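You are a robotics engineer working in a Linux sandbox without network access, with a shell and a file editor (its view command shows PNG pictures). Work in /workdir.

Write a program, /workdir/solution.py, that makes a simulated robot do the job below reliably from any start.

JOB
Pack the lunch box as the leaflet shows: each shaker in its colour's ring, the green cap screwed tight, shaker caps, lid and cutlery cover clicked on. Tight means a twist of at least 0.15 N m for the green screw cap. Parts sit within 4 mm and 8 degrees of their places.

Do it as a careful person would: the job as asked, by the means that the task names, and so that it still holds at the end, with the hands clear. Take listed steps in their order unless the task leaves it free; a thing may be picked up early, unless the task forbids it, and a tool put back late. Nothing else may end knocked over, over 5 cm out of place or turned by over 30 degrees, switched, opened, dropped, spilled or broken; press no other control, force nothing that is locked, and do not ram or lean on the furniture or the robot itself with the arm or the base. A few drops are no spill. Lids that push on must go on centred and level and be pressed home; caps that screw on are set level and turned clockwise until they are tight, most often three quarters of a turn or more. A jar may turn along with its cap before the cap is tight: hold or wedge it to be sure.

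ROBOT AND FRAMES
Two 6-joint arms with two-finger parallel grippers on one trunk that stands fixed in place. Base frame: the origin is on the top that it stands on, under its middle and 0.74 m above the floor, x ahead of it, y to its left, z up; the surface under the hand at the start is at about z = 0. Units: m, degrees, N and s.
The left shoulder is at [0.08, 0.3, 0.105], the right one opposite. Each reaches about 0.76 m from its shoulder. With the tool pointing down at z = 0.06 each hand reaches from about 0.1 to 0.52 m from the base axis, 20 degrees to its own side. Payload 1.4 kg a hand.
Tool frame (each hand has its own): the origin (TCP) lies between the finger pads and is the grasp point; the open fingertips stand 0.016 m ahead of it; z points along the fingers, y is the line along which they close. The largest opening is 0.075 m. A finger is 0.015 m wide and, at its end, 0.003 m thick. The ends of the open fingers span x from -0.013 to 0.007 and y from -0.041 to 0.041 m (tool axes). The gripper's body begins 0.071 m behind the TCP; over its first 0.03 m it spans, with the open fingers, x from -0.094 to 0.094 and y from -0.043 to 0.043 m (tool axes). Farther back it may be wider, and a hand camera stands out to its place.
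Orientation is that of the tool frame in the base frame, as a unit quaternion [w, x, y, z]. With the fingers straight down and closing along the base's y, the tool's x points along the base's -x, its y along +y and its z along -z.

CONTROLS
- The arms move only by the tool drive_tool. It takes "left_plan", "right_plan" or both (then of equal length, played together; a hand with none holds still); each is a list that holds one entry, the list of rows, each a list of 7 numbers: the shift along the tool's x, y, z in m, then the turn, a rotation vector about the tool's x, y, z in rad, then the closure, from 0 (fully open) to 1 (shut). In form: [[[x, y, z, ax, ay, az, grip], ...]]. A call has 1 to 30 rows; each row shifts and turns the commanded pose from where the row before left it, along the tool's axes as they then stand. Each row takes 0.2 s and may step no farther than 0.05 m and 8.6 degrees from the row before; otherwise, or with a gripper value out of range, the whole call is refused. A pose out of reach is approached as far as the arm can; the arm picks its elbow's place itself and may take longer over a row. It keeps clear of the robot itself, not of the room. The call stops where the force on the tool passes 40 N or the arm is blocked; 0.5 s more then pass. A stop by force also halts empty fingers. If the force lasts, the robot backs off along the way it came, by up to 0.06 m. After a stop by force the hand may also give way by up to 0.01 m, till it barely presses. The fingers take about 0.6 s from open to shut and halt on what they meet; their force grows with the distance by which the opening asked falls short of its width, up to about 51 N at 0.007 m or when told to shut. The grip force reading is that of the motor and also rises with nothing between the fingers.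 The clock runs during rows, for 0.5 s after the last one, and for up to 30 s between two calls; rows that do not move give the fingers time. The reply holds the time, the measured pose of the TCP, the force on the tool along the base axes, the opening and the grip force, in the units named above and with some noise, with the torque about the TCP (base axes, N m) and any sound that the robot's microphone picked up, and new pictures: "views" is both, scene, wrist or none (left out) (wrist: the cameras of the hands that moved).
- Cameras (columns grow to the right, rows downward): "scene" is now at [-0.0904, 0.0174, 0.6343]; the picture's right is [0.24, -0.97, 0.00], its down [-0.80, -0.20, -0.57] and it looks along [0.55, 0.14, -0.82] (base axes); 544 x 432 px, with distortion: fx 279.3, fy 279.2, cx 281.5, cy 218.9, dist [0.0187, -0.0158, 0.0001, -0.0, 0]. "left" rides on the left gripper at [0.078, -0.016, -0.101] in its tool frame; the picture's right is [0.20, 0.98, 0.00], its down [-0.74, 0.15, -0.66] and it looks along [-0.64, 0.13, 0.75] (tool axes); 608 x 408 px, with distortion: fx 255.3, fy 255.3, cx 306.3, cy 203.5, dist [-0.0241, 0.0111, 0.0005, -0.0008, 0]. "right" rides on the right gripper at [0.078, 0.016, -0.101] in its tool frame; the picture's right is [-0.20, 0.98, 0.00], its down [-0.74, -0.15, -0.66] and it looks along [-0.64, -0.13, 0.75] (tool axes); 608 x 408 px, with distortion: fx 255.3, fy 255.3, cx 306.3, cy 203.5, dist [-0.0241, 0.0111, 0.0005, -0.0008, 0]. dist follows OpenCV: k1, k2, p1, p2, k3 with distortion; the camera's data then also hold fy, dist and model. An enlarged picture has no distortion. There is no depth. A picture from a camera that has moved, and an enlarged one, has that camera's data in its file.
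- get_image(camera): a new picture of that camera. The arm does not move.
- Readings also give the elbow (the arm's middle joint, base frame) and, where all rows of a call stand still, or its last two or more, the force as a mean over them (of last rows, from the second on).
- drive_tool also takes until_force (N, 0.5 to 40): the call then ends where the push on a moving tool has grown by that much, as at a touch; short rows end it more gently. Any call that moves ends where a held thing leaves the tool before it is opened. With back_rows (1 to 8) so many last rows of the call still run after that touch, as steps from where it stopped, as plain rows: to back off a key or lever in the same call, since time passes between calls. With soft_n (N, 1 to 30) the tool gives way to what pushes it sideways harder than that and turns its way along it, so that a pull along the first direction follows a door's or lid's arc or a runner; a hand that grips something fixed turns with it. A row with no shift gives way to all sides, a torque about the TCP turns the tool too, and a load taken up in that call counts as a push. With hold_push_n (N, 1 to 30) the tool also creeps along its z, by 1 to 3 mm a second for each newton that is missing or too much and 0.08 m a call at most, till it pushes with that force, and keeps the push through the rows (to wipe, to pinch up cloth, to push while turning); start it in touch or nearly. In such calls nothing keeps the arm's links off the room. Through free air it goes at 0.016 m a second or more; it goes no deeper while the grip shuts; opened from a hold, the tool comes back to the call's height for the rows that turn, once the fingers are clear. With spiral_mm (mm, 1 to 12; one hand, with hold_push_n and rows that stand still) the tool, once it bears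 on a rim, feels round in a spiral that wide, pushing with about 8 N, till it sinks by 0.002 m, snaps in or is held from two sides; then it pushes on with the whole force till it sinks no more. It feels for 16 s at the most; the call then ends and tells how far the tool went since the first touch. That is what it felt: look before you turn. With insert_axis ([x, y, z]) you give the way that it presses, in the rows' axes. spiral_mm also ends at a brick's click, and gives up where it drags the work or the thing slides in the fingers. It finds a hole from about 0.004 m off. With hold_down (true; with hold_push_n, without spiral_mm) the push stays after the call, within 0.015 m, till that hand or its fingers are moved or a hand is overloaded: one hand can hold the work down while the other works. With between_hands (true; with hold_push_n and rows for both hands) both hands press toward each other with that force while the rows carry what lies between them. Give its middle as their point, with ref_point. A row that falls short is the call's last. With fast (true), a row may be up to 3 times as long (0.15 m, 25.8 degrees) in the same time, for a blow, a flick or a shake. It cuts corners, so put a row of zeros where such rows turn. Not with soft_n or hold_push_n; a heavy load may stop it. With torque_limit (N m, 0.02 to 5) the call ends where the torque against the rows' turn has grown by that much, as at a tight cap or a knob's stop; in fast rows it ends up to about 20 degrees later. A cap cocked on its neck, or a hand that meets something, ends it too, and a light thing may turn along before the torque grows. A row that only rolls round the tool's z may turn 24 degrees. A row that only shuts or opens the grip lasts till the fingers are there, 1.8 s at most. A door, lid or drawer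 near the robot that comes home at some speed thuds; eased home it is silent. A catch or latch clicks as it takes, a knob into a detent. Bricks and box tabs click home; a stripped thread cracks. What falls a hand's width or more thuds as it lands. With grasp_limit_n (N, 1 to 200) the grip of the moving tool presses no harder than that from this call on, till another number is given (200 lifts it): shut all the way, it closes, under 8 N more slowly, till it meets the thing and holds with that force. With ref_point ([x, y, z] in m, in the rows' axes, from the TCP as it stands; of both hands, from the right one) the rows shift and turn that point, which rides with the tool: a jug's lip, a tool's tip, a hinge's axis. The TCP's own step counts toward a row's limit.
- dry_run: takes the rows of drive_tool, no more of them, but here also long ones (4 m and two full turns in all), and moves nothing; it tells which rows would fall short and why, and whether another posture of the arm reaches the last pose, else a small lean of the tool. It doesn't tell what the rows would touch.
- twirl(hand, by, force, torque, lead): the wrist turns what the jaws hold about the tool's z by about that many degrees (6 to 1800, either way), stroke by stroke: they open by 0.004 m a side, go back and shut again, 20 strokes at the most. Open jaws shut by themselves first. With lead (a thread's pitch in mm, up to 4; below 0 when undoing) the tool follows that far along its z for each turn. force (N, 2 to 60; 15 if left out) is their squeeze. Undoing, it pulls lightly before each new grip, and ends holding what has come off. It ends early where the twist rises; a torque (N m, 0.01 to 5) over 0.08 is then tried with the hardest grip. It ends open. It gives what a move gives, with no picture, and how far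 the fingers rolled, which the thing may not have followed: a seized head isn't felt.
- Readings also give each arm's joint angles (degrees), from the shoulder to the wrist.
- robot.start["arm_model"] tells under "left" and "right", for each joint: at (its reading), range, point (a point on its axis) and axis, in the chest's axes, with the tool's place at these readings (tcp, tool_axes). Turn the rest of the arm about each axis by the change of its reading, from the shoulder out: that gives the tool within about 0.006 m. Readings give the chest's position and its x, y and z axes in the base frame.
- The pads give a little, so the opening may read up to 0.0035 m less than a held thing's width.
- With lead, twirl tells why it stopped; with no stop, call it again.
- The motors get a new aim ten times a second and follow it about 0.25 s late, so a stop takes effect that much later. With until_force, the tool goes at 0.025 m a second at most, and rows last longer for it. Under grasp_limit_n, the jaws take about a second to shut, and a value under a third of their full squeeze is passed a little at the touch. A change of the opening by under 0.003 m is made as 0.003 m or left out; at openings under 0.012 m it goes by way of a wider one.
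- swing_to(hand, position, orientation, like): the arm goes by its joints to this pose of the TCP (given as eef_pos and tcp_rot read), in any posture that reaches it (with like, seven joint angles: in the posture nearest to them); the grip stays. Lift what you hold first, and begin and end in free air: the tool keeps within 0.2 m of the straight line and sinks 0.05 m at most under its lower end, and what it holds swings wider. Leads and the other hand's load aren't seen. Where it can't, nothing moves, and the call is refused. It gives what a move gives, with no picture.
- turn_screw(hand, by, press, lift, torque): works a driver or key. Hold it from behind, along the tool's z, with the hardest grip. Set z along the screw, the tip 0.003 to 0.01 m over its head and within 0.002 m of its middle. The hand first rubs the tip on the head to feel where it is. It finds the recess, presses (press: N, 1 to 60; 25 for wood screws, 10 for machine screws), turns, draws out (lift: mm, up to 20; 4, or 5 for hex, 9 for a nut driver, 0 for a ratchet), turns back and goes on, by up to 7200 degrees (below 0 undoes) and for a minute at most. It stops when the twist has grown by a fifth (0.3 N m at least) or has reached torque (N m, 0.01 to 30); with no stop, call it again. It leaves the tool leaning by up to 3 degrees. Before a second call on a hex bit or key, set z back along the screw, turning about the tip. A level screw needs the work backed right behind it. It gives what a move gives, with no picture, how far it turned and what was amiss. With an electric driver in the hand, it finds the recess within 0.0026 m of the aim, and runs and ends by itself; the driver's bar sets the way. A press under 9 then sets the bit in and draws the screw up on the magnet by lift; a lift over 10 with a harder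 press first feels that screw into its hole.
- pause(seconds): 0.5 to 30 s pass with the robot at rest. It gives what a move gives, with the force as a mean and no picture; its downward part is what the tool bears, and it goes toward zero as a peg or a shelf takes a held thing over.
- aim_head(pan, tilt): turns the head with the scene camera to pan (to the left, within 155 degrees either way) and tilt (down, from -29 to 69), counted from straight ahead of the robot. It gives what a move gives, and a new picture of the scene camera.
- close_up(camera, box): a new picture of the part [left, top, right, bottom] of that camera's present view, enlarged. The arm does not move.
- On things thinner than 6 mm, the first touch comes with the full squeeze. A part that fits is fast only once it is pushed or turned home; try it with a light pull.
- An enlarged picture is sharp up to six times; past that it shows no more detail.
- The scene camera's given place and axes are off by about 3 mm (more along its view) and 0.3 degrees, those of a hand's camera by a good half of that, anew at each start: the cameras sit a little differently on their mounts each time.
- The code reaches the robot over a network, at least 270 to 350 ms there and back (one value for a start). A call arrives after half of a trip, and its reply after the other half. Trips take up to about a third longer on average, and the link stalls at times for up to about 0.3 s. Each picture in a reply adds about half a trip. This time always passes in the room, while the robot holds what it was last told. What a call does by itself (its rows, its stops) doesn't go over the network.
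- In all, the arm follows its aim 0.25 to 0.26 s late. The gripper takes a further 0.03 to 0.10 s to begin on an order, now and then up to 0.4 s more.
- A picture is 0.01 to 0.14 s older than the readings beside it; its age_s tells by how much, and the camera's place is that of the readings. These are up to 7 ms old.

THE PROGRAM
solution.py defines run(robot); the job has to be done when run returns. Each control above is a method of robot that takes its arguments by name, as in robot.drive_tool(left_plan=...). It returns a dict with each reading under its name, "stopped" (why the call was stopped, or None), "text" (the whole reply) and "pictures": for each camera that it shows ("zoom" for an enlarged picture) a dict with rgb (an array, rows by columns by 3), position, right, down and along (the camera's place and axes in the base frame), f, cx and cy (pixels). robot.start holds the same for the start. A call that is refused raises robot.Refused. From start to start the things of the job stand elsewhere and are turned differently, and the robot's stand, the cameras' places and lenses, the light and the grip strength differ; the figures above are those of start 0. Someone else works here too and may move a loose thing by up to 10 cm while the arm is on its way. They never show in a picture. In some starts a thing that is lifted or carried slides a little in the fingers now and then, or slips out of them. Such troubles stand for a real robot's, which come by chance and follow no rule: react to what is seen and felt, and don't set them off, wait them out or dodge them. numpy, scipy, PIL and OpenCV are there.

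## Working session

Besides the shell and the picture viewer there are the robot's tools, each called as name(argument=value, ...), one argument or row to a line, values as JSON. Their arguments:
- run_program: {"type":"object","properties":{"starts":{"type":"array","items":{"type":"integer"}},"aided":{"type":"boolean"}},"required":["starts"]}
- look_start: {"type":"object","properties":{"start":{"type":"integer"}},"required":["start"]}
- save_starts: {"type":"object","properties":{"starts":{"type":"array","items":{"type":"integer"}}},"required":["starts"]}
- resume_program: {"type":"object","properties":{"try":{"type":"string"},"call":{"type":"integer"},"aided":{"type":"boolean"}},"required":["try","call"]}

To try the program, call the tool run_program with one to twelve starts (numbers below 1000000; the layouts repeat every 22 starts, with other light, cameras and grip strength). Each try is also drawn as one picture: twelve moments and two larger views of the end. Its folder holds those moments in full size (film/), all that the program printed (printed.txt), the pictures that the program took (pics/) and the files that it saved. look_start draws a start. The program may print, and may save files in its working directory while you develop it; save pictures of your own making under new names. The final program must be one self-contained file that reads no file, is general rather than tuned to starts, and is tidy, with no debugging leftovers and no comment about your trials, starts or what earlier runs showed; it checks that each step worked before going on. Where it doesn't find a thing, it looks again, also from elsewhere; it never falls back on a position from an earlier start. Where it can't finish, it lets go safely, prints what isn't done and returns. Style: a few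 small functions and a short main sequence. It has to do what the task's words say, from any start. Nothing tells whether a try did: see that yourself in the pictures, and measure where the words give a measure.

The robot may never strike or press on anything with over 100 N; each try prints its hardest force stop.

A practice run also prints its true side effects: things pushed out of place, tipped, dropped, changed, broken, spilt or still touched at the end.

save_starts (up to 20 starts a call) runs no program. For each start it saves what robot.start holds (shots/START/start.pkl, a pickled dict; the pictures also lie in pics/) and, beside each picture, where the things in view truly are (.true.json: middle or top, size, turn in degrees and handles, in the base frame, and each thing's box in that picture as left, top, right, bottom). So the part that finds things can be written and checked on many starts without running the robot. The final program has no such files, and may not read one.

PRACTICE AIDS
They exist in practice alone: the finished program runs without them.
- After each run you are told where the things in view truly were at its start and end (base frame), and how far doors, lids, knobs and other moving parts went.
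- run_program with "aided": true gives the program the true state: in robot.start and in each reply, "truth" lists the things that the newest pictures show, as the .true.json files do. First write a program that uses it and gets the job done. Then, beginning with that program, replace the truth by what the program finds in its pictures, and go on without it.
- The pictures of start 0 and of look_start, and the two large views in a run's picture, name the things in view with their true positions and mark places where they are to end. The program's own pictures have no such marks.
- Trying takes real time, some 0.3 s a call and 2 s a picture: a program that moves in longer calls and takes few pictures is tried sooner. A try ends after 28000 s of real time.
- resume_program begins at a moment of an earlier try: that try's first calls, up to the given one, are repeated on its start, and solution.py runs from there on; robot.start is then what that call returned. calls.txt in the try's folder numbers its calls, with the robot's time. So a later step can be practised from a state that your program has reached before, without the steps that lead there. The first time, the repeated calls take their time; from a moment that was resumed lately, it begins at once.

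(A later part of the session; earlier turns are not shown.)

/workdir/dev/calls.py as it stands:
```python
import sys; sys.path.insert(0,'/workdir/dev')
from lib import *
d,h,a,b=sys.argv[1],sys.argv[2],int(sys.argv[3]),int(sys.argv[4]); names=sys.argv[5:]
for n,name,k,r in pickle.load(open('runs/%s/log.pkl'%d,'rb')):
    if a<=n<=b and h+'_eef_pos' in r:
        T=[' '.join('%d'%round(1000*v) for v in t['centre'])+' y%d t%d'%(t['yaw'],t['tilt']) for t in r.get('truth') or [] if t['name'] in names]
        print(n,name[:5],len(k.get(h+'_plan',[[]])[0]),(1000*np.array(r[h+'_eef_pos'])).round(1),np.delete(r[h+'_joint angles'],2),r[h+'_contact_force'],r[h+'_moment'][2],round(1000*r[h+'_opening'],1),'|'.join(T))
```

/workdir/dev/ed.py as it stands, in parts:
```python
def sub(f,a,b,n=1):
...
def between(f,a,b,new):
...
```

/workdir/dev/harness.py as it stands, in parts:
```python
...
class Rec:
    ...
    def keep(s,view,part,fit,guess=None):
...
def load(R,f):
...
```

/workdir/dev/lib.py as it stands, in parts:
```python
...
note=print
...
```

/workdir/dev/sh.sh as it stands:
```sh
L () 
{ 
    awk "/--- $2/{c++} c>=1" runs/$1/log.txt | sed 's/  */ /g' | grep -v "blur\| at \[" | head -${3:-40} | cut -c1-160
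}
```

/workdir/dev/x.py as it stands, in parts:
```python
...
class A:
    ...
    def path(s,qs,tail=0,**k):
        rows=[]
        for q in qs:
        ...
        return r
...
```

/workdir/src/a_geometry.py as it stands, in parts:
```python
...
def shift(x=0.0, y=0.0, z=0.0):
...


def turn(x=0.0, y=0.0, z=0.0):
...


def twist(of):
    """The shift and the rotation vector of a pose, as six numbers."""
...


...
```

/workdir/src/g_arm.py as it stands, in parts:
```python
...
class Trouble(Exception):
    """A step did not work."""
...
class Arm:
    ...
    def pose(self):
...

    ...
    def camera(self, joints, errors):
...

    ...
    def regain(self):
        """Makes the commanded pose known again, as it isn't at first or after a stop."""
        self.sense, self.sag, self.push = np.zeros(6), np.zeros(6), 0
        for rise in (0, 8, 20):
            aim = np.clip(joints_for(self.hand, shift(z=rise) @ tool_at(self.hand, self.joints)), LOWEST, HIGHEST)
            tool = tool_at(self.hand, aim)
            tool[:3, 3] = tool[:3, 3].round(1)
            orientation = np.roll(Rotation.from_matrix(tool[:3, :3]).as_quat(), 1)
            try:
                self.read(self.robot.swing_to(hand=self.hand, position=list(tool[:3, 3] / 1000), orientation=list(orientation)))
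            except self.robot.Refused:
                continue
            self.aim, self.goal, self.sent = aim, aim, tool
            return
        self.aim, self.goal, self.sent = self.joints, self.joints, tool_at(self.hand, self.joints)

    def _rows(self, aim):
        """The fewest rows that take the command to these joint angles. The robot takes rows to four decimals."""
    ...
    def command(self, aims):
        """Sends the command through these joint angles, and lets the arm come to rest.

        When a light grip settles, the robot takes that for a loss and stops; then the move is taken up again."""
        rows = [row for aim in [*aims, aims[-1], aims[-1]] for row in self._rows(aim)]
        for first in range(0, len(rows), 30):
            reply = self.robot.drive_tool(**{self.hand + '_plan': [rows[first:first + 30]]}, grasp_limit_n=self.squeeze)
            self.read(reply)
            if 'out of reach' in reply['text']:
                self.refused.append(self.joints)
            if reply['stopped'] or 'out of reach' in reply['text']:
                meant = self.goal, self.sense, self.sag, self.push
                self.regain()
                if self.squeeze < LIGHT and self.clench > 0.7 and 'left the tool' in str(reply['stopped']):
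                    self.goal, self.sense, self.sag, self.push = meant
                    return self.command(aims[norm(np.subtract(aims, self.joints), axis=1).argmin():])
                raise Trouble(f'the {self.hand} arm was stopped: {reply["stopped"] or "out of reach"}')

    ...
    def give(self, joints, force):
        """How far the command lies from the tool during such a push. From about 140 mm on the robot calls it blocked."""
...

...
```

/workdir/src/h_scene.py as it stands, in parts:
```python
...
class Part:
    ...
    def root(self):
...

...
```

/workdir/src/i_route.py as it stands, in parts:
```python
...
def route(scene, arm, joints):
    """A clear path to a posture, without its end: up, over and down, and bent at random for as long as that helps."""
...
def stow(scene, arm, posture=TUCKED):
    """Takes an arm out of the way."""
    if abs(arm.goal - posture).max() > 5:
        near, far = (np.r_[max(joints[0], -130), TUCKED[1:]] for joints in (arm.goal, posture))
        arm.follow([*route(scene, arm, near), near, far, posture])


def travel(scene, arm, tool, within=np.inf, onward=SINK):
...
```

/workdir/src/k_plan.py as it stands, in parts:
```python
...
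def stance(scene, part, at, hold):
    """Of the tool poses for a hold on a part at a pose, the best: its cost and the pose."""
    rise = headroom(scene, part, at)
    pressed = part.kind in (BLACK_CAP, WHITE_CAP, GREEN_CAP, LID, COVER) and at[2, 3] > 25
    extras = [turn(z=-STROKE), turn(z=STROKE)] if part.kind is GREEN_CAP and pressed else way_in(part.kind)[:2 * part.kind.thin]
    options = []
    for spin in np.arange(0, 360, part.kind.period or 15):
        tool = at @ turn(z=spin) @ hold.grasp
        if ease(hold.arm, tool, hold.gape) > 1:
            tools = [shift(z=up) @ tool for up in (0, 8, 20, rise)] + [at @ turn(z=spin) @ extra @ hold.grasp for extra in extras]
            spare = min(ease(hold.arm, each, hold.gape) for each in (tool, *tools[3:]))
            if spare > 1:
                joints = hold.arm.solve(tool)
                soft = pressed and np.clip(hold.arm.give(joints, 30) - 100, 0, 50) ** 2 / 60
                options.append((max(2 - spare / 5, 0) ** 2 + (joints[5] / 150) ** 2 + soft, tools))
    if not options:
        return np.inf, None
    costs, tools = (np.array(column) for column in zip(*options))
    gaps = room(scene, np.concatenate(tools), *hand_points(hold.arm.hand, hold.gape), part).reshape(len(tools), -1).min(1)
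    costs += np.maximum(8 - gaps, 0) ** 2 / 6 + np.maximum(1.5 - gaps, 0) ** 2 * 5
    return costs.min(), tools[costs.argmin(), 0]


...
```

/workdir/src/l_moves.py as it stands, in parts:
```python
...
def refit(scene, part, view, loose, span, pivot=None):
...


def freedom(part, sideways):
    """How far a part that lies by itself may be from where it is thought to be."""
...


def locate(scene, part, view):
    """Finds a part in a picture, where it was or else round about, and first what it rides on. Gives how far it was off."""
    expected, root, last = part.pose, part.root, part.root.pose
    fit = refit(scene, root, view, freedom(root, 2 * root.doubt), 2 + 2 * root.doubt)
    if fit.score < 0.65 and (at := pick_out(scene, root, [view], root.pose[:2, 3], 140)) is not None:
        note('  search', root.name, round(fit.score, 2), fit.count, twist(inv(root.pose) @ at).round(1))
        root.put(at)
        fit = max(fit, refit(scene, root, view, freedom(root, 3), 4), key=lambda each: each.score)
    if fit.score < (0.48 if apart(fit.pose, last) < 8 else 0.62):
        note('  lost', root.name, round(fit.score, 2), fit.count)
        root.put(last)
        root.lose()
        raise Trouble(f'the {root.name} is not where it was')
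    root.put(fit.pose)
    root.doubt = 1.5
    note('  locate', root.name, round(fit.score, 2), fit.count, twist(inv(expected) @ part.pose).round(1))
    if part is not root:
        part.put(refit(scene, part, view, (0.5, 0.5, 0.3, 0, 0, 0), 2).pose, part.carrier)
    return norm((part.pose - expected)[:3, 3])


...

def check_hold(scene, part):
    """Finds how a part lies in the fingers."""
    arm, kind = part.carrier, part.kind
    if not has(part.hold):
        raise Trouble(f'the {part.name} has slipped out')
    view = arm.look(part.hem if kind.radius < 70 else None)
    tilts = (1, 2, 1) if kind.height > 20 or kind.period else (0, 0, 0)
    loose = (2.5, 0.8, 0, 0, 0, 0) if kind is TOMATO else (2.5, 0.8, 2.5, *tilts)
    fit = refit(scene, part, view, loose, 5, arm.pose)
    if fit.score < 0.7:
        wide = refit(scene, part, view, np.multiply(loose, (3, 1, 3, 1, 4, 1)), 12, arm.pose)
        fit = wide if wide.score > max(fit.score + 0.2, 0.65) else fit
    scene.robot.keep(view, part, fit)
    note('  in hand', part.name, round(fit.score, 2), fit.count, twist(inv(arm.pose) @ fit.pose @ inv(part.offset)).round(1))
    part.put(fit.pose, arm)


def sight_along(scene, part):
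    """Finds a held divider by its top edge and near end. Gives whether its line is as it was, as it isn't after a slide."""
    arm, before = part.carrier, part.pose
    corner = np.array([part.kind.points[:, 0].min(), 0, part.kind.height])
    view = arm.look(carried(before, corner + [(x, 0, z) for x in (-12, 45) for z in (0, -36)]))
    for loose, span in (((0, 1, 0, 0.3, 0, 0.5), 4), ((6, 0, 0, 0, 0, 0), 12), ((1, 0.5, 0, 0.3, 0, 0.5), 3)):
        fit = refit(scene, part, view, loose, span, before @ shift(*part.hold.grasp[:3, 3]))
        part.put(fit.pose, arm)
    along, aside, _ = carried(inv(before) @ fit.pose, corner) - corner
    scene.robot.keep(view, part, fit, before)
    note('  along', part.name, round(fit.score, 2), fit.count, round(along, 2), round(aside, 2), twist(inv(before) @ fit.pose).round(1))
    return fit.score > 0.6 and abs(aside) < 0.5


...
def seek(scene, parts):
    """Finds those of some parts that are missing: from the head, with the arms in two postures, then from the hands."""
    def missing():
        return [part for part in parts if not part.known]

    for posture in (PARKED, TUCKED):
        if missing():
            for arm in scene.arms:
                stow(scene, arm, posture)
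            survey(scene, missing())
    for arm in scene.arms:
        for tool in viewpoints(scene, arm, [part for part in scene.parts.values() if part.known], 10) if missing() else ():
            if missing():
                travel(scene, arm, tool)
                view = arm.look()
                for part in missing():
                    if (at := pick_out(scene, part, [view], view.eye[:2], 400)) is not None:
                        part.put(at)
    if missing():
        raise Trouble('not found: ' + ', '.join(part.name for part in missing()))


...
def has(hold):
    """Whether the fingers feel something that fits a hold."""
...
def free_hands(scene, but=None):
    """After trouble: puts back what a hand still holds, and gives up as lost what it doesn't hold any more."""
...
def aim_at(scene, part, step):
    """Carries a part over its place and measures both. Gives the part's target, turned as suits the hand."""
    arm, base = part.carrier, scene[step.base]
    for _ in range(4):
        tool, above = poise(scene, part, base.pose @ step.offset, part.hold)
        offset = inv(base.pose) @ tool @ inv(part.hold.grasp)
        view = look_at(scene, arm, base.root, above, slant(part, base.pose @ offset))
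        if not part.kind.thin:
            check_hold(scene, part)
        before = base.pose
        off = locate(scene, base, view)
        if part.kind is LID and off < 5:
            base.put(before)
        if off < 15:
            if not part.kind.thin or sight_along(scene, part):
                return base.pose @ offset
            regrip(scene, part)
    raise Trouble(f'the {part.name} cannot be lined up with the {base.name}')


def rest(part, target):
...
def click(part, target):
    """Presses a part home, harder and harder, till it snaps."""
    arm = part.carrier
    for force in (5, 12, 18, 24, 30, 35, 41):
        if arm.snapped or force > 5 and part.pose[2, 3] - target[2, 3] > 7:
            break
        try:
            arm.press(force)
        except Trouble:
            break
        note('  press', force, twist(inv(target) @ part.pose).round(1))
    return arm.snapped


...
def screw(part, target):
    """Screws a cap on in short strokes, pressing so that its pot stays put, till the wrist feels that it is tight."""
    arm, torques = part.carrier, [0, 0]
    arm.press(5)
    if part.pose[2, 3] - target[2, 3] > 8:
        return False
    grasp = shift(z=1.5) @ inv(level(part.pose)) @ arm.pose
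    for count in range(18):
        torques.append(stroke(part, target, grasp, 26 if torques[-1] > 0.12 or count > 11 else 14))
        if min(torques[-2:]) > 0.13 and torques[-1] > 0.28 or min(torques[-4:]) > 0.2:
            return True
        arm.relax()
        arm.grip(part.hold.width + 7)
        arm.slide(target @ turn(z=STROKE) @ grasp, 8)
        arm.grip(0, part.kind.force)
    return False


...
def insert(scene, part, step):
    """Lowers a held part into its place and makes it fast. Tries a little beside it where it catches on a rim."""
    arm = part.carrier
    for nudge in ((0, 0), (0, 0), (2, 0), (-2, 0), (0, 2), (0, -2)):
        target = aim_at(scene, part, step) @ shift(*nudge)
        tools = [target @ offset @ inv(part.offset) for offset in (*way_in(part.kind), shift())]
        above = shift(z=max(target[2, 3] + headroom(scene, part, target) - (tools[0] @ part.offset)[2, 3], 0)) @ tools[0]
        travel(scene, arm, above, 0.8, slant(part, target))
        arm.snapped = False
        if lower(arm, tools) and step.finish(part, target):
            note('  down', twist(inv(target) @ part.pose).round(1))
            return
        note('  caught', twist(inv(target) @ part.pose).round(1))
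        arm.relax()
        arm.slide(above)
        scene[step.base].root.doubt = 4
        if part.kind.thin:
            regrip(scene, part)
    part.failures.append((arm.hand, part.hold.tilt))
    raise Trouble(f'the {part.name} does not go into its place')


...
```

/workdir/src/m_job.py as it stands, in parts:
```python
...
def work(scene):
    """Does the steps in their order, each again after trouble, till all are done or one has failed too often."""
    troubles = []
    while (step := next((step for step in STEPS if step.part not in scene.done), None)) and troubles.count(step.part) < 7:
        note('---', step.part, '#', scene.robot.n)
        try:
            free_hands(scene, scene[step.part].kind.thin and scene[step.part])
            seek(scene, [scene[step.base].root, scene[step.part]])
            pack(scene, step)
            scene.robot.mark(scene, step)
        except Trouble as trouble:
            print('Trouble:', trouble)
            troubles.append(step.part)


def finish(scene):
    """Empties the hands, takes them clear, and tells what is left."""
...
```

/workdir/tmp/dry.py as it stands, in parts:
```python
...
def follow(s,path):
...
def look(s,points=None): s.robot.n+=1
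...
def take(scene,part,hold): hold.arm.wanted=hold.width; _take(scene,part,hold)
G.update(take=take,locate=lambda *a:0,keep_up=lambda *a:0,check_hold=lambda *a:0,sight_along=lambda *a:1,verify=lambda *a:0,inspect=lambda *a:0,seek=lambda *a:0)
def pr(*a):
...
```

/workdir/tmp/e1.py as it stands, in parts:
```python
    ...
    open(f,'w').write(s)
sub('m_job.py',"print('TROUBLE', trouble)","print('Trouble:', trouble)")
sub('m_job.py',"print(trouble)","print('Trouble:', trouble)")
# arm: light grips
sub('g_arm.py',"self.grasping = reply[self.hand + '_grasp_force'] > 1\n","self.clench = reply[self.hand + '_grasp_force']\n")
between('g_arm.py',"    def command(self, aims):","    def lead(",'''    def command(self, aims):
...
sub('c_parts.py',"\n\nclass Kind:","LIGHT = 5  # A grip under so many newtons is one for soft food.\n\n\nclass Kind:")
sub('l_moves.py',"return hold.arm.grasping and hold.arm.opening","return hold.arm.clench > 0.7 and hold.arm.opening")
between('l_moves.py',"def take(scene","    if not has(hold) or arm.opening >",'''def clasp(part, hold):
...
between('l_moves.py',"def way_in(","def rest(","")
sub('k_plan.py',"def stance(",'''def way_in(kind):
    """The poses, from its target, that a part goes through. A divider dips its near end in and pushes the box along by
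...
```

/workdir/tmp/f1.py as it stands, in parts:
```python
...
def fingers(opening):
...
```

View /workdir/tmp/a.png

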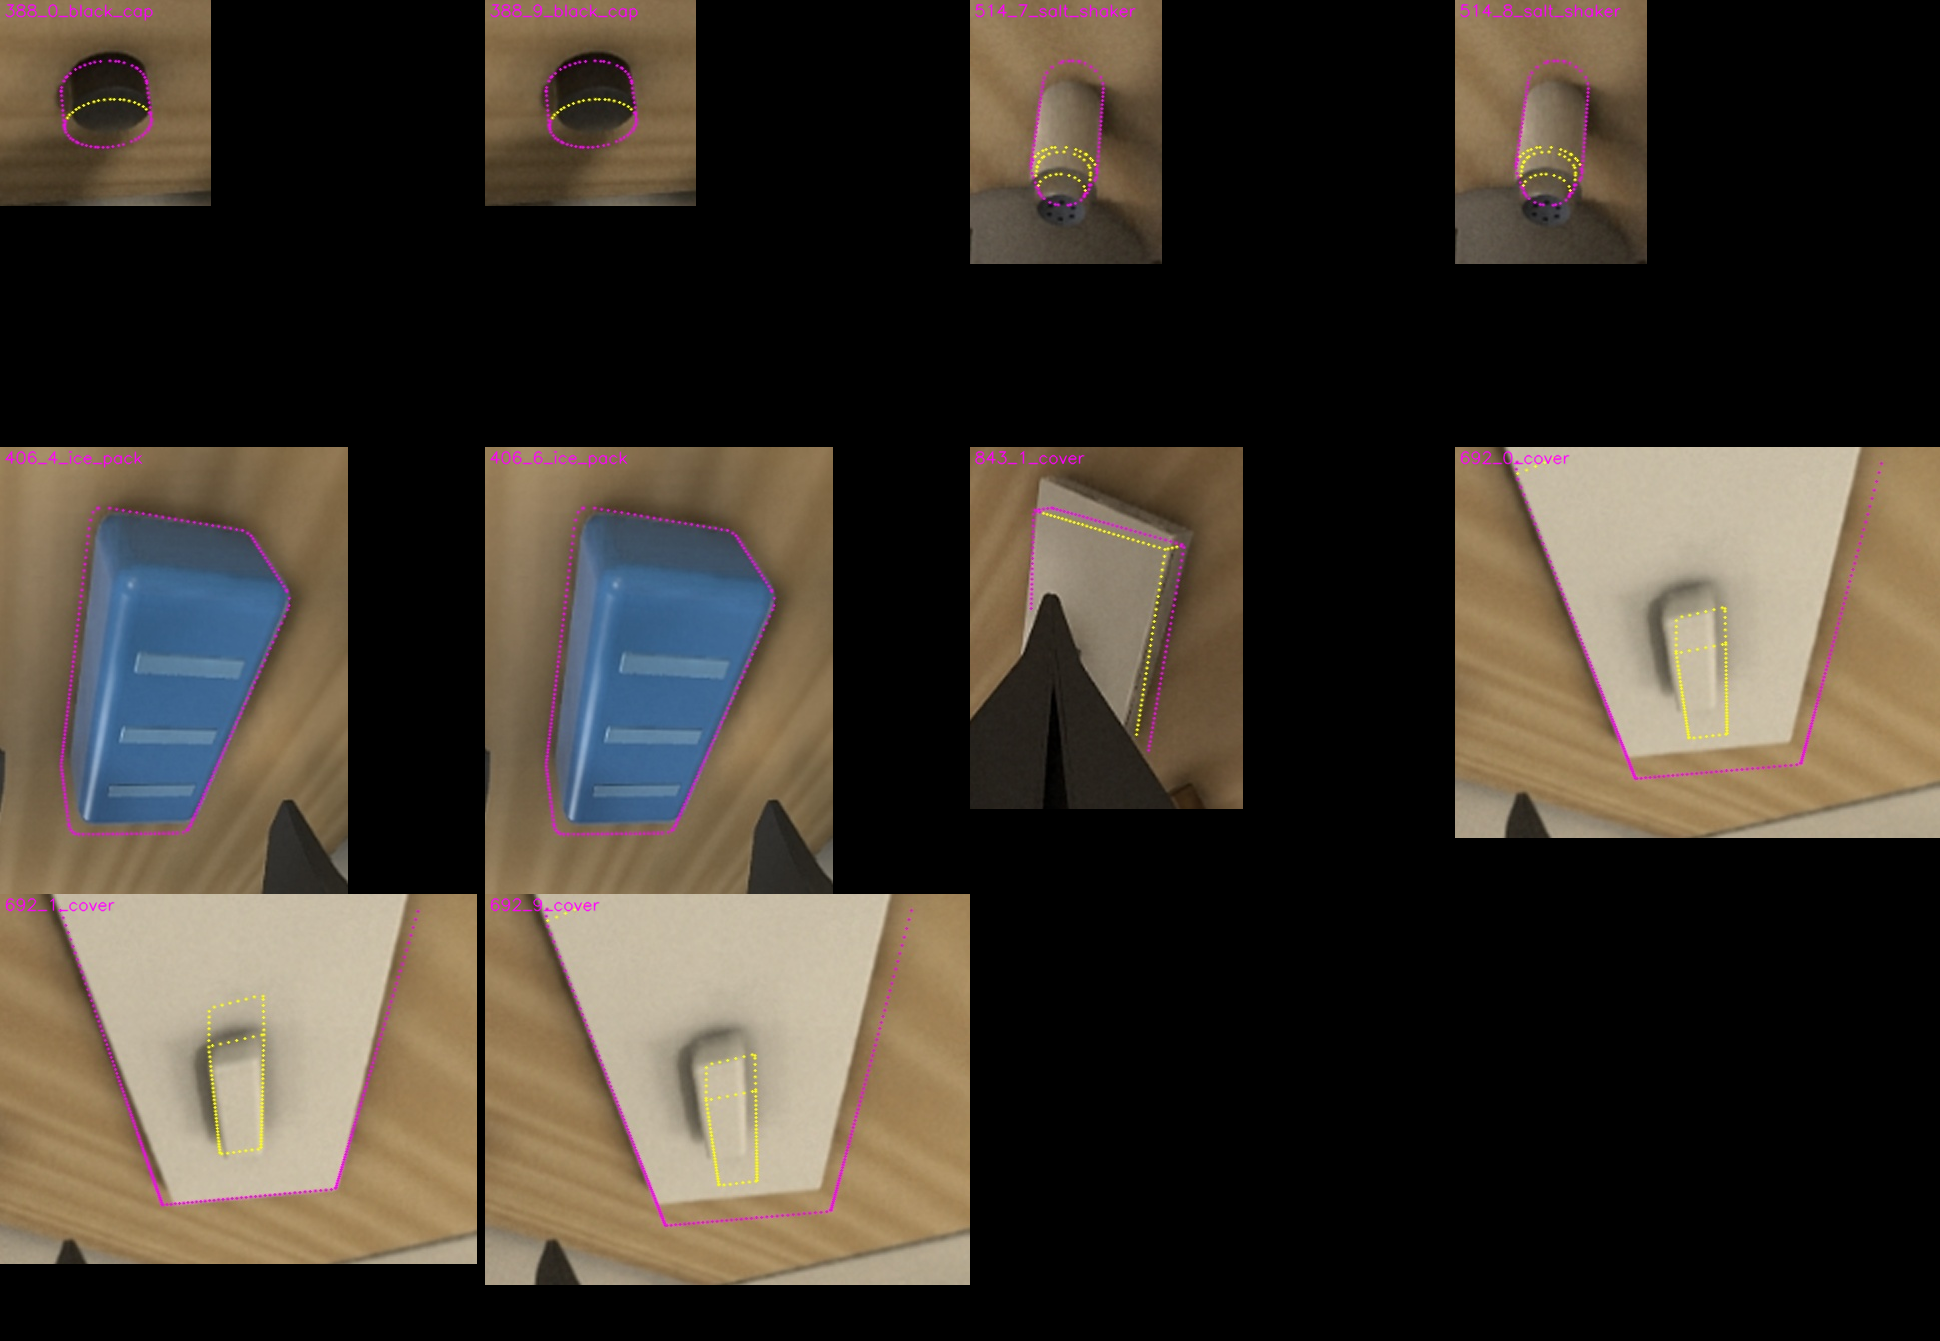

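```bash
cd /workdir; source dev/sh.sh; L 025_start52 "frittata 1" 34 | cut -c1-120 | grep -v "STOP\|down\|plan"; echo; L 025_start51 "frittata 2" 7 | cut -c1-120;  f() { ls runs/$1/fits/* | awk -F/ -v a=$2 -v b=$3 '{split($NF,p,"_"); if (p[1]>=a && p[1]<=b) print}' | grep $4; }; F="$(f 025_start52 795 845 frittata_1) $(f 025_start51 160 172 frittata_2)"; echo $F | sed 's#runs/025_start##g'
```

```text
--- frittata 1 # 748
 locate frittata 1 0.9 122 [-0.9 0.8 -0.3 0.7 2.6 -1.3]
 locate frittata 1 0.95 400 [-0. 0.1 0.9 -0.3 -1.6 0.4]
TROUBLE the right arm was stopped: stopped in row 3 (right hand): the held thing left the tool; the commanded pose is no
--- frittata 1 # 759
 locate frittata 1 0.91 115 [ 1.2 -0.4 -1.1 -0.6 -0.9 0.3]
 locate frittata 1 0.95 445 [-0.5 0.5 1. 0.3 0.2 -0.3]
 grasp frittata 1 [ 0.3 0.4 1.5 -0.1 0. 0.1] opening 42.5 43 2.6
 in hand frittata 1 0.94 293 [-0.8 -0.2 0.6 -0.2 0.8 -0.4]
 locate frittata 1 0.96 109 [-0.9 2.1 6.1 0.9 0.2 -0.5]
 locate frittata 1 0.96 445 [ 0.7 -0.1 1.9 0.6 0.5 0.1]
 grasp frittata 1 [ 0.9 -2.8 0.3 0.1 -0.1 0. ] opening 42.1 43 5.0
 in hand frittata 1 0.99 292 [-0.6 0.2 0.5 0.5 -1. 0.5]
 locate box 0.92 328 [-1.2 0.4 -0. -0. 0.1 0. ]
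 locate box 0.74 365 [ 0.1 -0.1 -0. 0. 0. 0. ]
 verify frittata 1 0.9 115 [ 6.9 -4.5 0.5 0.2 0.8 0.1]
 verify frittata 1 0.44 306 [ 1.8 -3.7 0.6 1.3 -0.2 -0.2]
TROUBLE the frittata 1 does not sit right
--- frittata 1 # 810
 moved lid 0.12 [-68.2 40.5 0. -0. 0. 1.1]
 locate frittata 1 0.97 80 [ 6.1 -1.4 -0.1 -0.8 -0. -0. ]
 locate frittata 1 0.98 315 [-0.4 0.2 0.6 -0.4 0.2 0.1]
 grasp frittata 1 [ 2.8 -2.3 2. -0. 0.4 0.2] opening 41.8 43 4.2
 in hand frittata 1 0.99 277 [-0.9 0.4 0.7 0.6 0.3 0.6]
 locate box 0.94 337 [0. 0.1 0.2 0. 0. 0. ]
 locate box 0.87 368 [-0.3 -0.8 -0. -0. -0. 0.3]
 verify frittata 1 0.9 115 [ 5.8 -4.5 0.9 0. 1.3 0.4]

--- frittata 2 # 161
plan frittata 2 5.1 ('left', 12.0) None 0.6 4.4
 search frittata 2 0.56 134 [ 0.2 -1.2 0.3 -0. -0. 3.1]
 locate frittata 2 0.56 134 [-0.2 -0.1 2.9 -0.9 0.5 2.2]
 locate frittata 2 0.95 445 [-2.6 2.1 3.2 1.6 12.3 -7.4]
 locate frittata 2 0.94 445 [-0.1 -0.1 -0.2 0.1 0.5 -0.2]
 grasp frittata 2 [ 0.3 -0.2 -0.1 -0.5 0.2 0.4] opening 45.0 43 4.6
52/fits/795_6_frittata_1.jpg 52/fits/809_1_frittata_1.jpg 52/fits/810_2_frittata_1.jpg 52/fits/812_5_frittata_1.jpg 52/fits/812_6_frittata_1.jpg 52/fits/819_7_frittata_1.jpg 52/fits/826_0_frittata_1.jpg 52/fits/840_5_frittata_1.jpg 52/fits/841_6_frittata_1.jpg 52/fits/843_8_frittata_1.jpg 52/fits/843_9_frittata_1.jpg 51/fits/163_4_frittata_2.jpg 51/fits/163_6_frittata_2.jpg 51/fits/163_7_frittata_2.jpg 51/fits/166_8_frittata_2.jpg 51/fits/168_9_frittata_2.jpg
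```

```bash
cd /workdir; python3 dev/calls.py 025_start52 left 796 810 'frittata square' 'lunch box' 'long divider' 'short divider' | cut -c1-210; python3 dev/mont.py 4 0.8 runs/025_start52/fits/{795_6,809_1,810_2}_frittata_1.jpg runs/025_start51/fits/{163_7,166_8}_frittata_2.jpg $(ls runs/025_start51/fits/17[0-9]*frittata_2.jpg | head -1)
```

```text
796 drive 8 [278.8 131.7  87.5] [ 45.    9.2 103.6  68.7  91.7 -44.8] [0.9, 0.1, 0.8] -0.01 42.1 312 52 21 y-90 t0|312 53 22 y-90 t0|312 52 22 y0 t0|274 127 71 y-179 t2|273 -116 15 y112 t0
797 drive 8 [278.1 136.2  85.6] [ 44.8   8.7 104.7  68.3  92.1 -45.1] [0.3, 0.8, 0.8] -0.01 42.1 312 52 21 y-90 t0|312 53 22 y-90 t0|312 52 22 y0 t0|273 131 69 y-179 t2|273 -116 15 y112 t0
798 drive 8 [279.1 138.1  84.5] [ 44.6   8.9 104.9  68.3  92.6 -45.3] [-0.1, -0.2, 0.8] -0.02 42.1 312 52 21 y-90 t0|312 53 22 y-90 t0|312 52 22 y0 t0|275 133 68 y-179 t1|273 -116 15 y112 t0
799 drive 8 [278.8 138.2  84.7] [ 44.7   8.6 105.1  68.1  92.6 -45.3] [-0.4, 0.3, 0.6] -0.02 42.1 312 52 21 y-90 t0|312 53 22 y-90 t0|312 52 22 y0 t0|274 133 68 y-179 t1|273 -116 15 y112 t0
800 drive 8 [278.3 138.7  84.5] [ 44.6   8.7 105.1  68.3  92.5 -45.3] [-0.4, -0.4, -0.3] -0.02 42.1 312 52 21 y-90 t0|312 53 22 y-90 t0|312 52 22 y0 t0|274 134 68 y-179 t1|273 -116 15 y112 t0
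801 drive 8 [278.6 138.6  84.2] [ 44.7   8.7 105.2  68.2  92.7 -45.5] [0.4, -0.6, 0.5] -0.04 42.1 312 52 21 y-90 t0|312 53 22 y-90 t0|312 52 22 y0 t0|274 134 67 y-180 t1|273 -116 15 y112 t0
802 drive 17 [277.4 137.1  42.8] [ 45.1  11.1 112.1  58.9  92.7 -44.9] [-0.2, 0.7, 0.4] -0.03 42.1 312 52 21 y-90 t0|312 53 22 y-90 t0|312 52 22 y0 t0|273 133 26 y-179 t1|273 -116 15 y112 t0
803 drive 3 [277.  137.3  41.9] [ 45.1  11.1 112.3  58.7  92.7 -44.9] [0.6, 0.5, -0.3] -0.02 42.1 312 52 21 y-90 t0|312 53 22 y-90 t0|312 52 22 y0 t0|273 133 25 y-179 t1|273 -116 15 y112 t0
804 drive 6 [276.7 137.5  36.6] [ 45.1  11.4 113.2  57.4  92.7 -44.8] [0.3, 0.0, 2.1] -0.02 42.1 312 52 21 y-90 t0|312 53 22 y-90 t0|312 52 22 y0 t0|273 133 20 y-179 t1|273 -116 15 y112 t0
805 drive 3 [275.5 131.5  40.5] [ 45.2  11.5 111.9  58.4  91.1 -44.9] [-0.6, 2.1, -2.0] 0.02 42.1 312 52 21 y-90 t0|312 53 22 y-90 t0|312 52 22 y0 t0|272 127 24 y-179 t2|273 -116 15 y112 t0
806 drive 3 [275.6 131.3  40.7] [ 45.2  11.5 111.8  58.4  91.1 -44.9] [-1.2, 1.1, -1.8] -0.02 47.9 312 52 21 y-90 t0|312 53 22 y-90 t0|312 52 22 y0 t0|272 126 19 y-180 t0|273 -116 15 y112 t0
807 drive 8 [274.9 133.4  85. ] [ 45.    9.  104.5  68.7  91.1 -45.1] [0.1, 0.0, -1.3] 0.0 47.9 312 52 21 y-90 t0|312 53 22 y-90 t0|312 52 22 y0 t0|272 126 19 y-180 t0|273 -116 15 y112 t0
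808 drive 8 [276.8 131.   83.9] [ 45.2   9.3 104.3  68.1  91.3 -44.7] [0.7, 1.0, 0.4] -0.04 47.9 312 52 21 y-90 t0|312 53 22 y-90 t0|312 52 22 y0 t0|272 126 19 y-180 t0|273 -116 15 y112 t0
```

View /workdir/tmp/a.png

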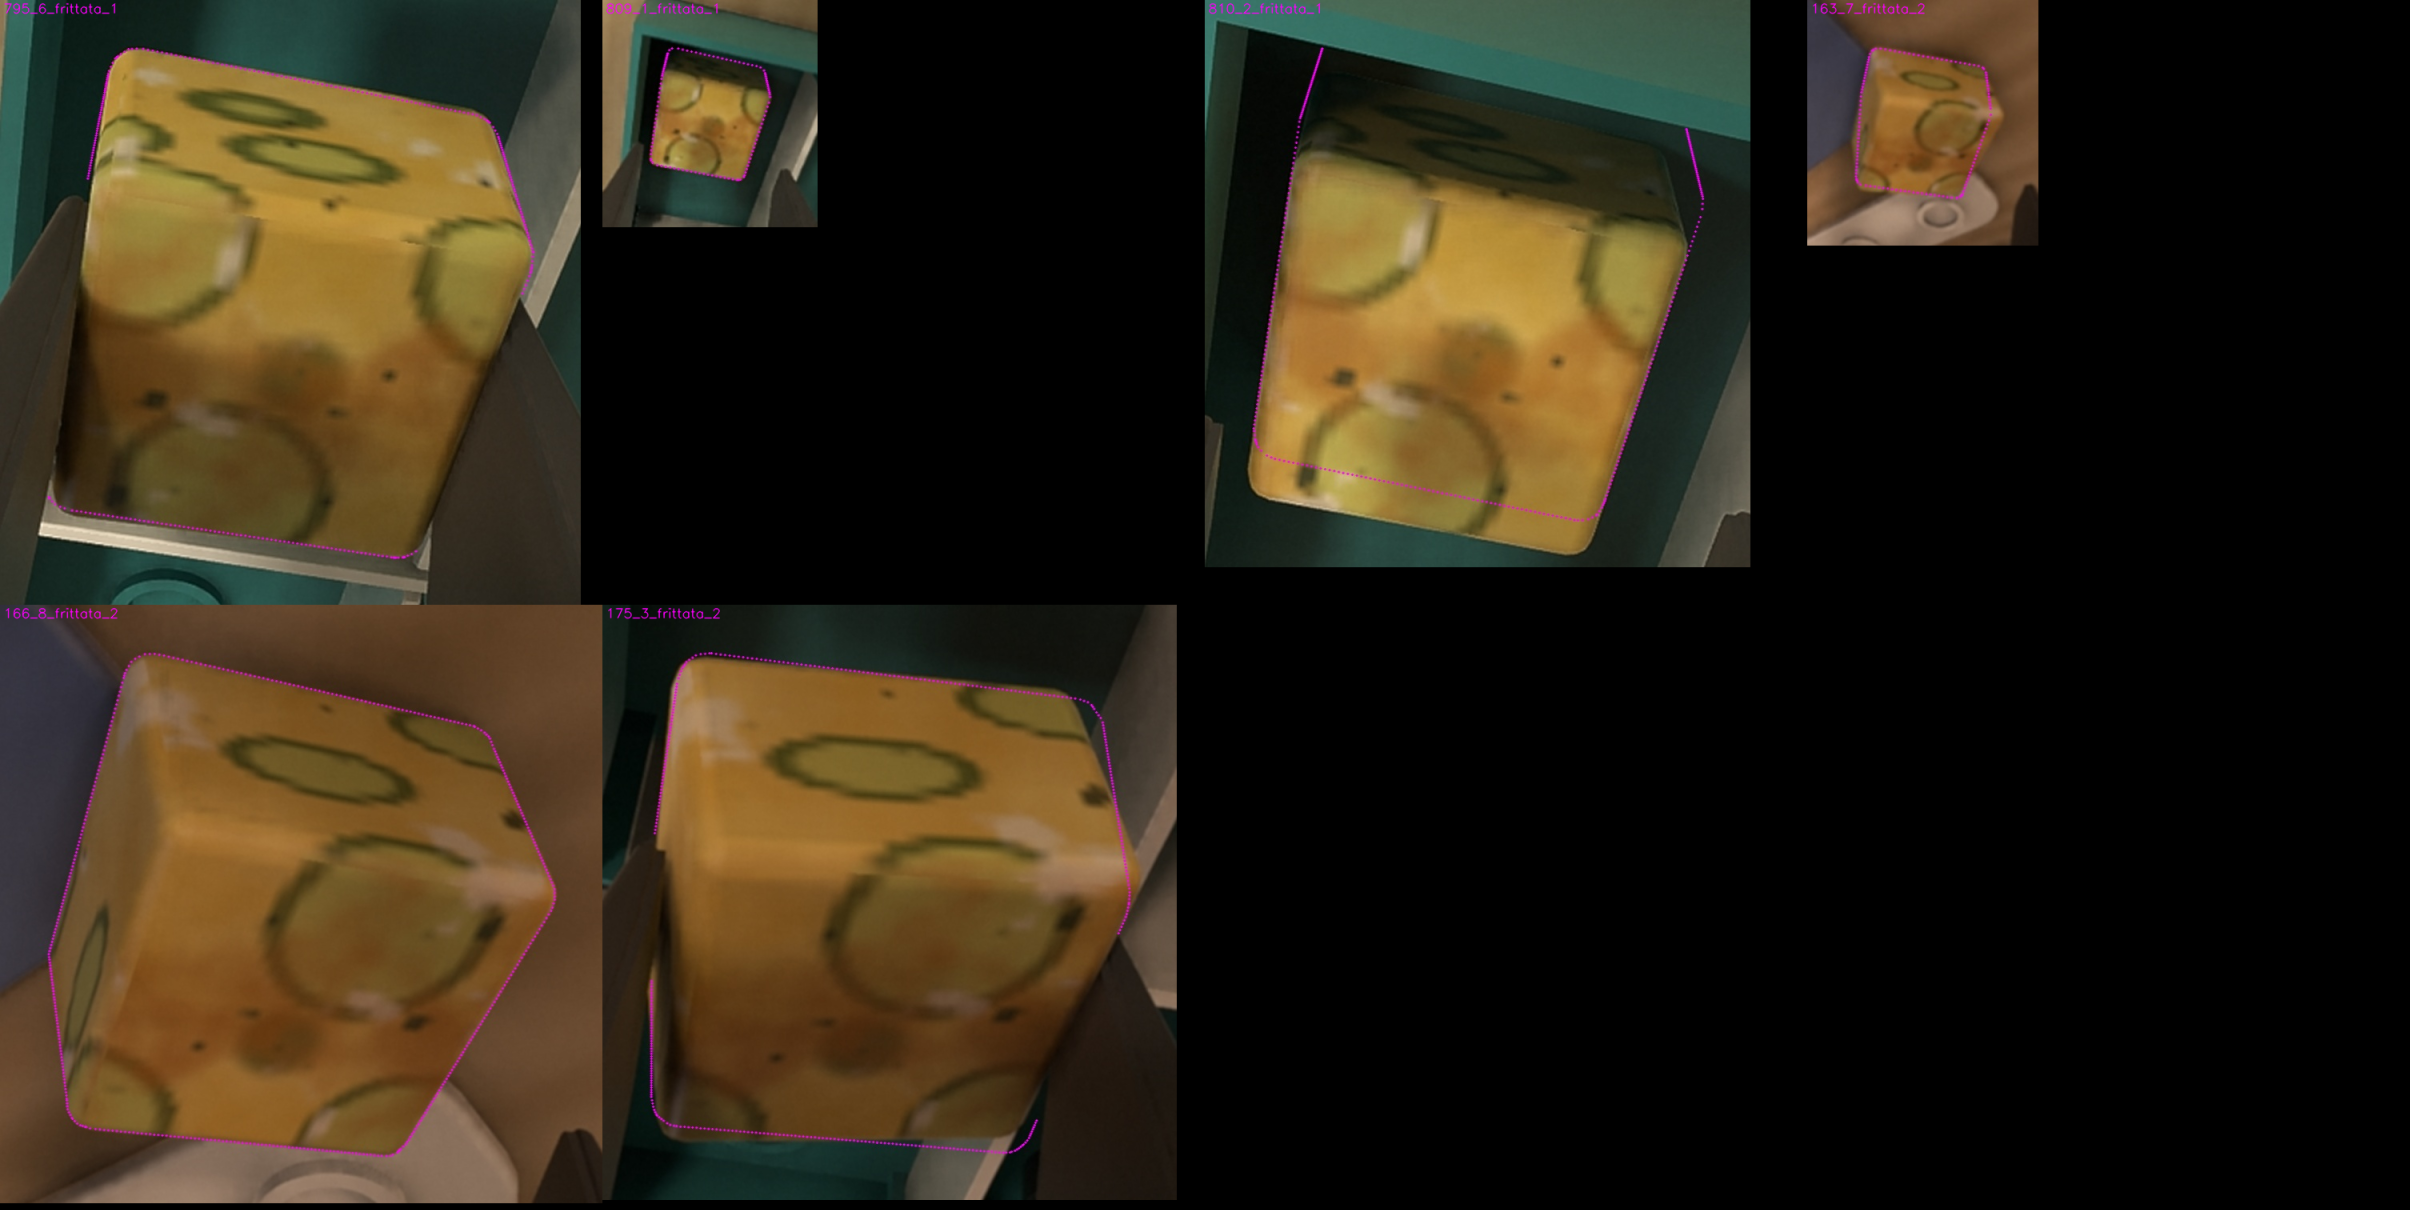

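```bash
cd /workdir; python3 - <<'EOF'
import sys; sys.path.insert(0,'/workdir/dev')
from lib import *
for d in ('025_start52','025_start15'):
    L=pickle.load(open('runs/%s/lags.pkl'%d,'rb')); log=pickle.load(open('runs/%s/log.pkl'%d,'rb'))
    stops=[(n,r['stopped'][14:30]) for n,nm,k,r in log if r.get('stopped')]; print(d,stops)
    print([r['stopped'] for n,nm,k,r in log if r.get('stopped')][0])
    for h in ('left','right'):
        A=[(n,rd-aim+sense*LAG) for n,hand,j0,rd,aim,goal,sense,_,push,rows in L if hand==h and not push and rows<30]
        for k in range(0,len(A),45):
            print('  ',h,A[k][0],np.median([a for _,a in A[k:k+45]],0).round(1))
EOF
```

```text
025_start52 [(758, ' 3 (right hand):'), (860, ' 5 (left hand): '), (1015, ' 3 (right hand):')]
stopped in row 3 (right hand): the held thing left the tool; the commanded pose is now the measured one
   left 3 [ 0.2 -0.4  0.1  0.1  0.2 -0. ]
   left 119 [-0.  -0.8  0.   0.1 -0.  -0.1]
   left 172 [ 0.  -0.6 -0.2  0.2 -0.  -0. ]
   left 225 [-0.  -0.4 -0.3  0.1 -0.4 -0.1]
   left 278 [-0.  -0.4 -0.1  0.1 -0.4 -0.1]
   left 331 [-0.1 -0.4 -0.3  0.2 -0.7 -0.2]
   left 384 [-0.1 -0.7 -0.4  0.3 -0.8 -0.3]
   left 437 [-0.1 -0.5 -0.2  0.4 -0.4 -0.2]
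   left 490 [-0.2 -0.7 -0.5  0.5 -0.9 -0.2]
   left 543 [-0.2 -0.2 -0.2  0.4 -0.6 -0.3]
   left 595 [-0.2 -0.8 -0.2  0.3 -0.7 -0.3]
   left 648 [-0.2 -0.1 -0.6  0.8 -0.8 -0.5]
   left 698 [-0.1  0.1 -0.6  0.7 -0.7 -0.4]
   left 785 [ 0.3  0.5 -1.9  1.2 -1.6  0. ]
   left 839 [ 0.3 -0.1 -0.1  0.  -0.1  0.2]
   left 969 [ 0.   0.1 -0.2  0.1  0.4  0.3]
   left 1304 [ 0.  -0.1 -0.4  0.1  0.7  0.2]
   left 1361 [ 0.  -0.1 -0.5  0.3  0.7  0.1]
   right 6 [ 0.1 -0.3 -0.  -0.1  0.1  0.1]
   right 923 [-0.2 -0.5  0.7 -0.3  0.2  0.1]
   right 1004 [ 0.1 -0.5  0.1 -0.2  0.2  0.1]
   right 1062 [ 0.1 -0.2 -0.1 -0.1  0.1  0.2]
   right 1153 [ 0.   0.  -0.2  0.1  0.1  0.2]
   right 1223 [ 0.  -0.1 -0.4  0.6 -0.1  0.1]
025_start15 [(191, ' 3 (right hand):'), (328, ' 3 (left hand): '), (339, ' 3 (left hand): ')]
stopped in row 3 (right hand): the held thing left the tool; the commanded pose is now the measured one
   left 3 [ 0.2 -0.3 -0.  -0.2  0.1  0.2]
   left 123 [ 0.  -0.  -0.  -0.2  0.   0.2]
   left 233 [-0.3  0.3  0.2 -0.4  0.1  0.2]
   left 295 [-0.2 -0.3  0.  -0.3 -0.   0.2]
   left 356 [ 0.2 -0.2  0.  -0.1  0.2  0.2]
   left 416 [ 0.1 -0.3 -0.1 -0.1  0.1  0.4]
   left 478 [-0.  -0.1 -0.   0.   0.1  0.2]
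   left 544 [-0.1 -0.3  0.2  0.   0.3 -0.1]
   left 611 [ 0.  -0.3  0.2  0.   0.2 -0.3]
   left 677 [ 0.1 -0.2 -0.2  0.1  0.3 -0.4]
   left 749 [ 0.3  0.2 -0.4  0.1  0.4 -0.1]
   left 811 [ 0.3  0.2 -0.4  0.5  0.3 -0.1]
   right 6 [ 0.1 -0.5 -0.1  0.   0.1  0.1]
   right 207 [-0.1 -0.   0.2  0.2  0.4  0.4]
```

```bash
cd /workdir; cat > tmp/scores.py <<'EOF'
import re,glob,sys,collections
S=collections.defaultdict(list)
for d in sorted(glob.glob('/workdir/runs/%s*'%sys.argv[1])):
    for l in open(d+'/log.txt'):
        m=re.match(r'\s+(in hand|locate|verify) (.*?) ?\d? ([01]\.\d+) ',l)
        if m: S[m[1],m[2]].append(float(m[3]))
for k in sorted(S):
    if min(S[k])<.75: print(k,len(S[k]),sorted(S[k])[:6])
EOF
python3 tmp/scores.py 02[45]
cat > tmp/e2.py <<'EOF'
import sys,re,glob; sys.path.insert(0,'/workdir/dev')
from ed import *
sub('g_arm.py','''"""Makes the commanded pose known again, as it isn't at first or after a stop."""''','''"""Makes the commanded pose known again. It drifts with time, and jumps when either arm is stopped."""''')
sub('g_arm.py',"rows = [row for aim in [*aims, aims[-1], aims[-1]] for row in self._rows(aim)]","rows = [row for aim in [*aims, *[aims[-1]] * (0 if self.push else 2)] for row in self._rows(aim)]")
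sub('g_arm.py',"and lets the arm come to rest.\n","and lets the arm come to rest unless it pushes.\n")
sub('i_route.py',"        arm.follow([*route(scene, arm, near), near, far, posture])\n","        arm.follow([*route(scene, arm, near), near, far, posture])\n        arm.aim = None\n")
sub('m_job.py',"        try:\n            free_hands(scene, scene","        for arm in scene.arms:\n            arm.aim = None\n        try:\n            free_hands(scene, scene")
sub('l_moves.py',"or min(torques[-4:]) > 0.2:","or min(torques[-4:]) > 0.16:")
sub('l_moves.py',"if arm.snapped or force > 5 and part.pose[2, 3] - target[2, 3] > 7:","if arm.snapped or not -12 < part.pose[2, 3] - target[2, 3] < {5: 20, 12: 7}.get(force, 2.8):")
sub('k_plan.py',"soft = pressed and np.clip(hold.arm.give(joints, 30) - 100, 0, 50) ** 2 / 60\n","soft = pressed and np.clip(hold.arm.give(joints, 30) - 100, 0, 50) ** 2 / 60 + (not part.kind.period) * (hold.tilt / 11) ** 2\n")
sub('l_moves.py',"""2 + 2 * root.doubt)
    if fit.score < 0.65 and (at :=""","""2 + 2 * root.doubt)
    if fit.score < 0.7:  # In an unusual posture the arm misjudges its height.
        wide = refit(scene, root, view, np.maximum(freedom(root, 7), (0, 0, 6, 0, 0, 0)), 12)
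        note('  wide', root.name, round(fit.score, 2), round(wide.score, 2), twist(inv(root.pose) @ wide.pose).round(1))
        fit = wide if wide.score > fit.score + 0.12 else fit
    if fit.score < 0.65 and (at :=""")
between('l_moves.py',"def check_hold(","def sight_along(",'''def check_hold(scene, part):
    """Finds how a part lies in the fingers. Gives whether the picture bears that out."""
    arm, kind = part.carrier, part.kind
    view = arm.look(part.hem if kind.radius < 70 else None)
    tilts = (1, 2, 1) if kind.height > 20 or kind.period else (0, 0, 0)
    loose = (2.5, 0.8, 0, 0, 0, 0) if kind is TOMATO else (2.5, 0.8, 2.5, *tilts)
    fit = refit(scene, part, view, loose, 5, arm.pose)
    if fit.score < 0.7:
        wide = refit(scene, part, view, np.multiply(loose, (3, 1, 3, 1, 4, 1)), 12, arm.pose)
        fit = wide if wide.score > max(fit.score + 0.2, 0.65) else fit
    if not kind.period and not kind.soft and norm(fit.pose[:3, 3] - view.eye) < norm(part.pose[:3, 3] - view.eye) - 1:
        fit = refit(scene, part, view, (2.5, 0.8, 0.3, *tilts), 5, arm.pose @ turn(y=-38))  # Nothing slides toward the camera.
    scene.robot.keep(view, part, fit)
    note('  in hand', part.name, round(fit.score, 2), fit.count, twist(inv(arm.pose) @ fit.pose @ inv(part.offset)).round(1))
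    if fit.score > 0.45:
        part.put(fit.pose, arm)
    return fit.score > 0.45


''')
sub('l_moves.py','''        if not part.kind.thin:
            check_hold(scene, part)
        before''','''        if not has(part.hold) or not part.kind.thin and not check_hold(scene, part):
            raise Trouble(f'the {part.name} has slipped in the fingers')
        before''')
sub('l_moves.py',"for nudge in ((0, 0), (0, 0), (2, 0), (-2, 0), (0, 2), (0, -2)):\n        target = aim_at(scene, part, step) @ shift(*nudge)","for nudge in (0, 0, 2, -2):\n        target = aim_at(scene, part, step) @ shift(*(0, 0.7 * nudge) if part.kind.thin else (nudge, 0))")
EOF
python3 tmp/e2.py; python3 tmp/dry.py 17 | cut -c1-400; sed -n '/^def get_ready/,/^def inspect/p' src/m_job.py | head -3; cat dev/sv.py | head -30
```

```text
('in hand', 'frittata') 37 [0.32, 0.63, 0.63, 0.68, 0.9, 0.91]
('in hand', 'lid') 13 [0.68, 0.75, 0.75, 0.76, 0.79, 0.8]
('in hand', 'tomato') 35 [0.42, 0.53, 0.6, 0.66, 0.67, 0.7]
('in hand', 'white cap') 25 [0.1, 0.27, 0.27, 0.29, 0.29, 0.31]
('locate', 'box') 424 [0.58, 0.63, 0.64, 0.64, 0.65, 0.65]
('locate', 'frittata') 84 [0.56, 0.64, 0.67, 0.75, 0.82, 0.82]
('locate', 'lid') 88 [0.67, 0.75, 0.79, 0.81, 0.82, 0.83]
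('locate', 'long divider') 23 [0.66, 0.7, 0.74, 0.76, 0.78, 0.8]
('locate', 'salt shaker') 22 [0.66, 0.82, 0.88, 0.88, 0.91, 0.91]
('locate', 'tomato') 122 [0.65, 0.71, 0.75, 0.76, 0.76, 0.76]
('verify', 'frittata') 53 [0.42, 0.44, 0.64, 0.67, 0.67, 0.69]
('verify', 'ice pack') 25 [0.71, 0.73, 0.73, 0.77, 0.8, 0.82]
('verify', 'pepper shaker') 11 [0.61, 0.63, 0.64, 0.64, 0.68, 0.72]
('verify', 'spoon') 25 [0.71, 0.72, 0.84, 0.84, 0.86, 0.9]
17 [310. 305. -88.] 150s 1879 calls | longD 2 l12.0 | shortD 6 l12.0 | F1 18 r35.0* | F1 4 l0.0 !!Trouble: the frittata 1 has slipped in the fingers FAILED | F2 4 l0.0 !!Trouble: the frittata 2 has slipped in the fingers FAILED | ice pack 4 l0.0 !!Trouble: the ice pack has slipped in the fingers FAILED | T1 1 l0.0 !!Trouble: the tomato 1 has slipped in the fingers FAILED | T2 2 l12.0 !!Trouble: th
def get_ready(scene):
    """Finds the things, and measures the arms' errors on them."""
    for arm in scene.arms:
"""Offline surveys: recorded head tiles and the truth at that time."""
import sys; sys.path.insert(0,'/workdir/dev')
from lib import *
import lib
TRUE={'box':'lunch box','lid':'lunch box lid','cover':'cutlery cover','frittata':'frittata square','tomato':'orange tomato','pot':'dressing pot','green cap':'green screw cap','white cap':'white shaker cap','black cap':'black shaker cap','spoon':'travel spoon','fork':'travel fork'}
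def surveys():
    out=[]
    for d in sorted(glob.glob('/workdir/runs/0*')):
        P=sorted(glob.glob(d+'/pics/*zoom.png'))
        if len(P)<12: continue
        if os.path.exists(d+'/truth.json'): out.append((d,P[:-1],json.load(open(d+'/truth.json'))))
        elif os.path.exists(d+'/log.pkl') and int(d.split('/')[-1][:3])>=12 and int(os.path.basename(P[11])[:3])<30:
            T={}
            for n,name,k,r in pickle.load(open(d+'/log.pkl','rb'))[:27]:
                for t in r.get('truth') or []: T[(t['name'],tuple(np.round(np.array(t['centre'])*100)))]=t
            if T: out.append((d,P[:12],list(T.values())))
    return out
def tiles(P): return [View(load_pic(f)) for f in P]
def true_poses(T,name):
    n=name.rstrip(' 123'); return [truth_pose(t) for t in T if t['name']==TRUE.get(n,n)]
```

```bash
cd /workdir; sed -i "s/check_hold=lambda \*a:0/check_hold=lambda *a:1/" tmp/dry.py; cat > tmp/e3.py <<'EOF'
import sys,re,glob; sys.path.insert(0,'/workdir/dev')
from ed import *
sub('l_moves.py',"    return fit.score > 0.45\n","    return fit.score > 0.45 or kind is TOMATO\n")
EOF
python3 tmp/e3.py; python3 tmp/dry.py 17 | cut -c1-400
cat > solution.py <<'EOF'
import sys; sys.path.insert(0,'/workdir/dev')
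from harness import *
@main
def run(R):
    scene=load(R,'/workdir/runs/025_start50/ck_calibrated.pkl')
    del STEPS[2:]
    work(scene); finish(scene)
EOF
```

```text
17 [310. 305. -88.] 26s 371 calls | longD 2 l12.0 | shortD 6 l12.0 | F1 18 r35.0* | F1 4 l0.0 | F2 4 l0.0 | ice pack 4 l0.0 | T1 1 l0.0 | T2 2 l12.0 | T3 4 l12.0 | pepper 2 l0.0 | salt 0 l0.0 | pot 2 l0.0 | black cap 1 l0.0 | white cap 17 r45.0* | white cap 0 l0.0 | green cap 2 l0.0 | lid 0 l0.0 | spoon 20 l12.0 | fork 19 l0.0 | cover 5 l24.0
```

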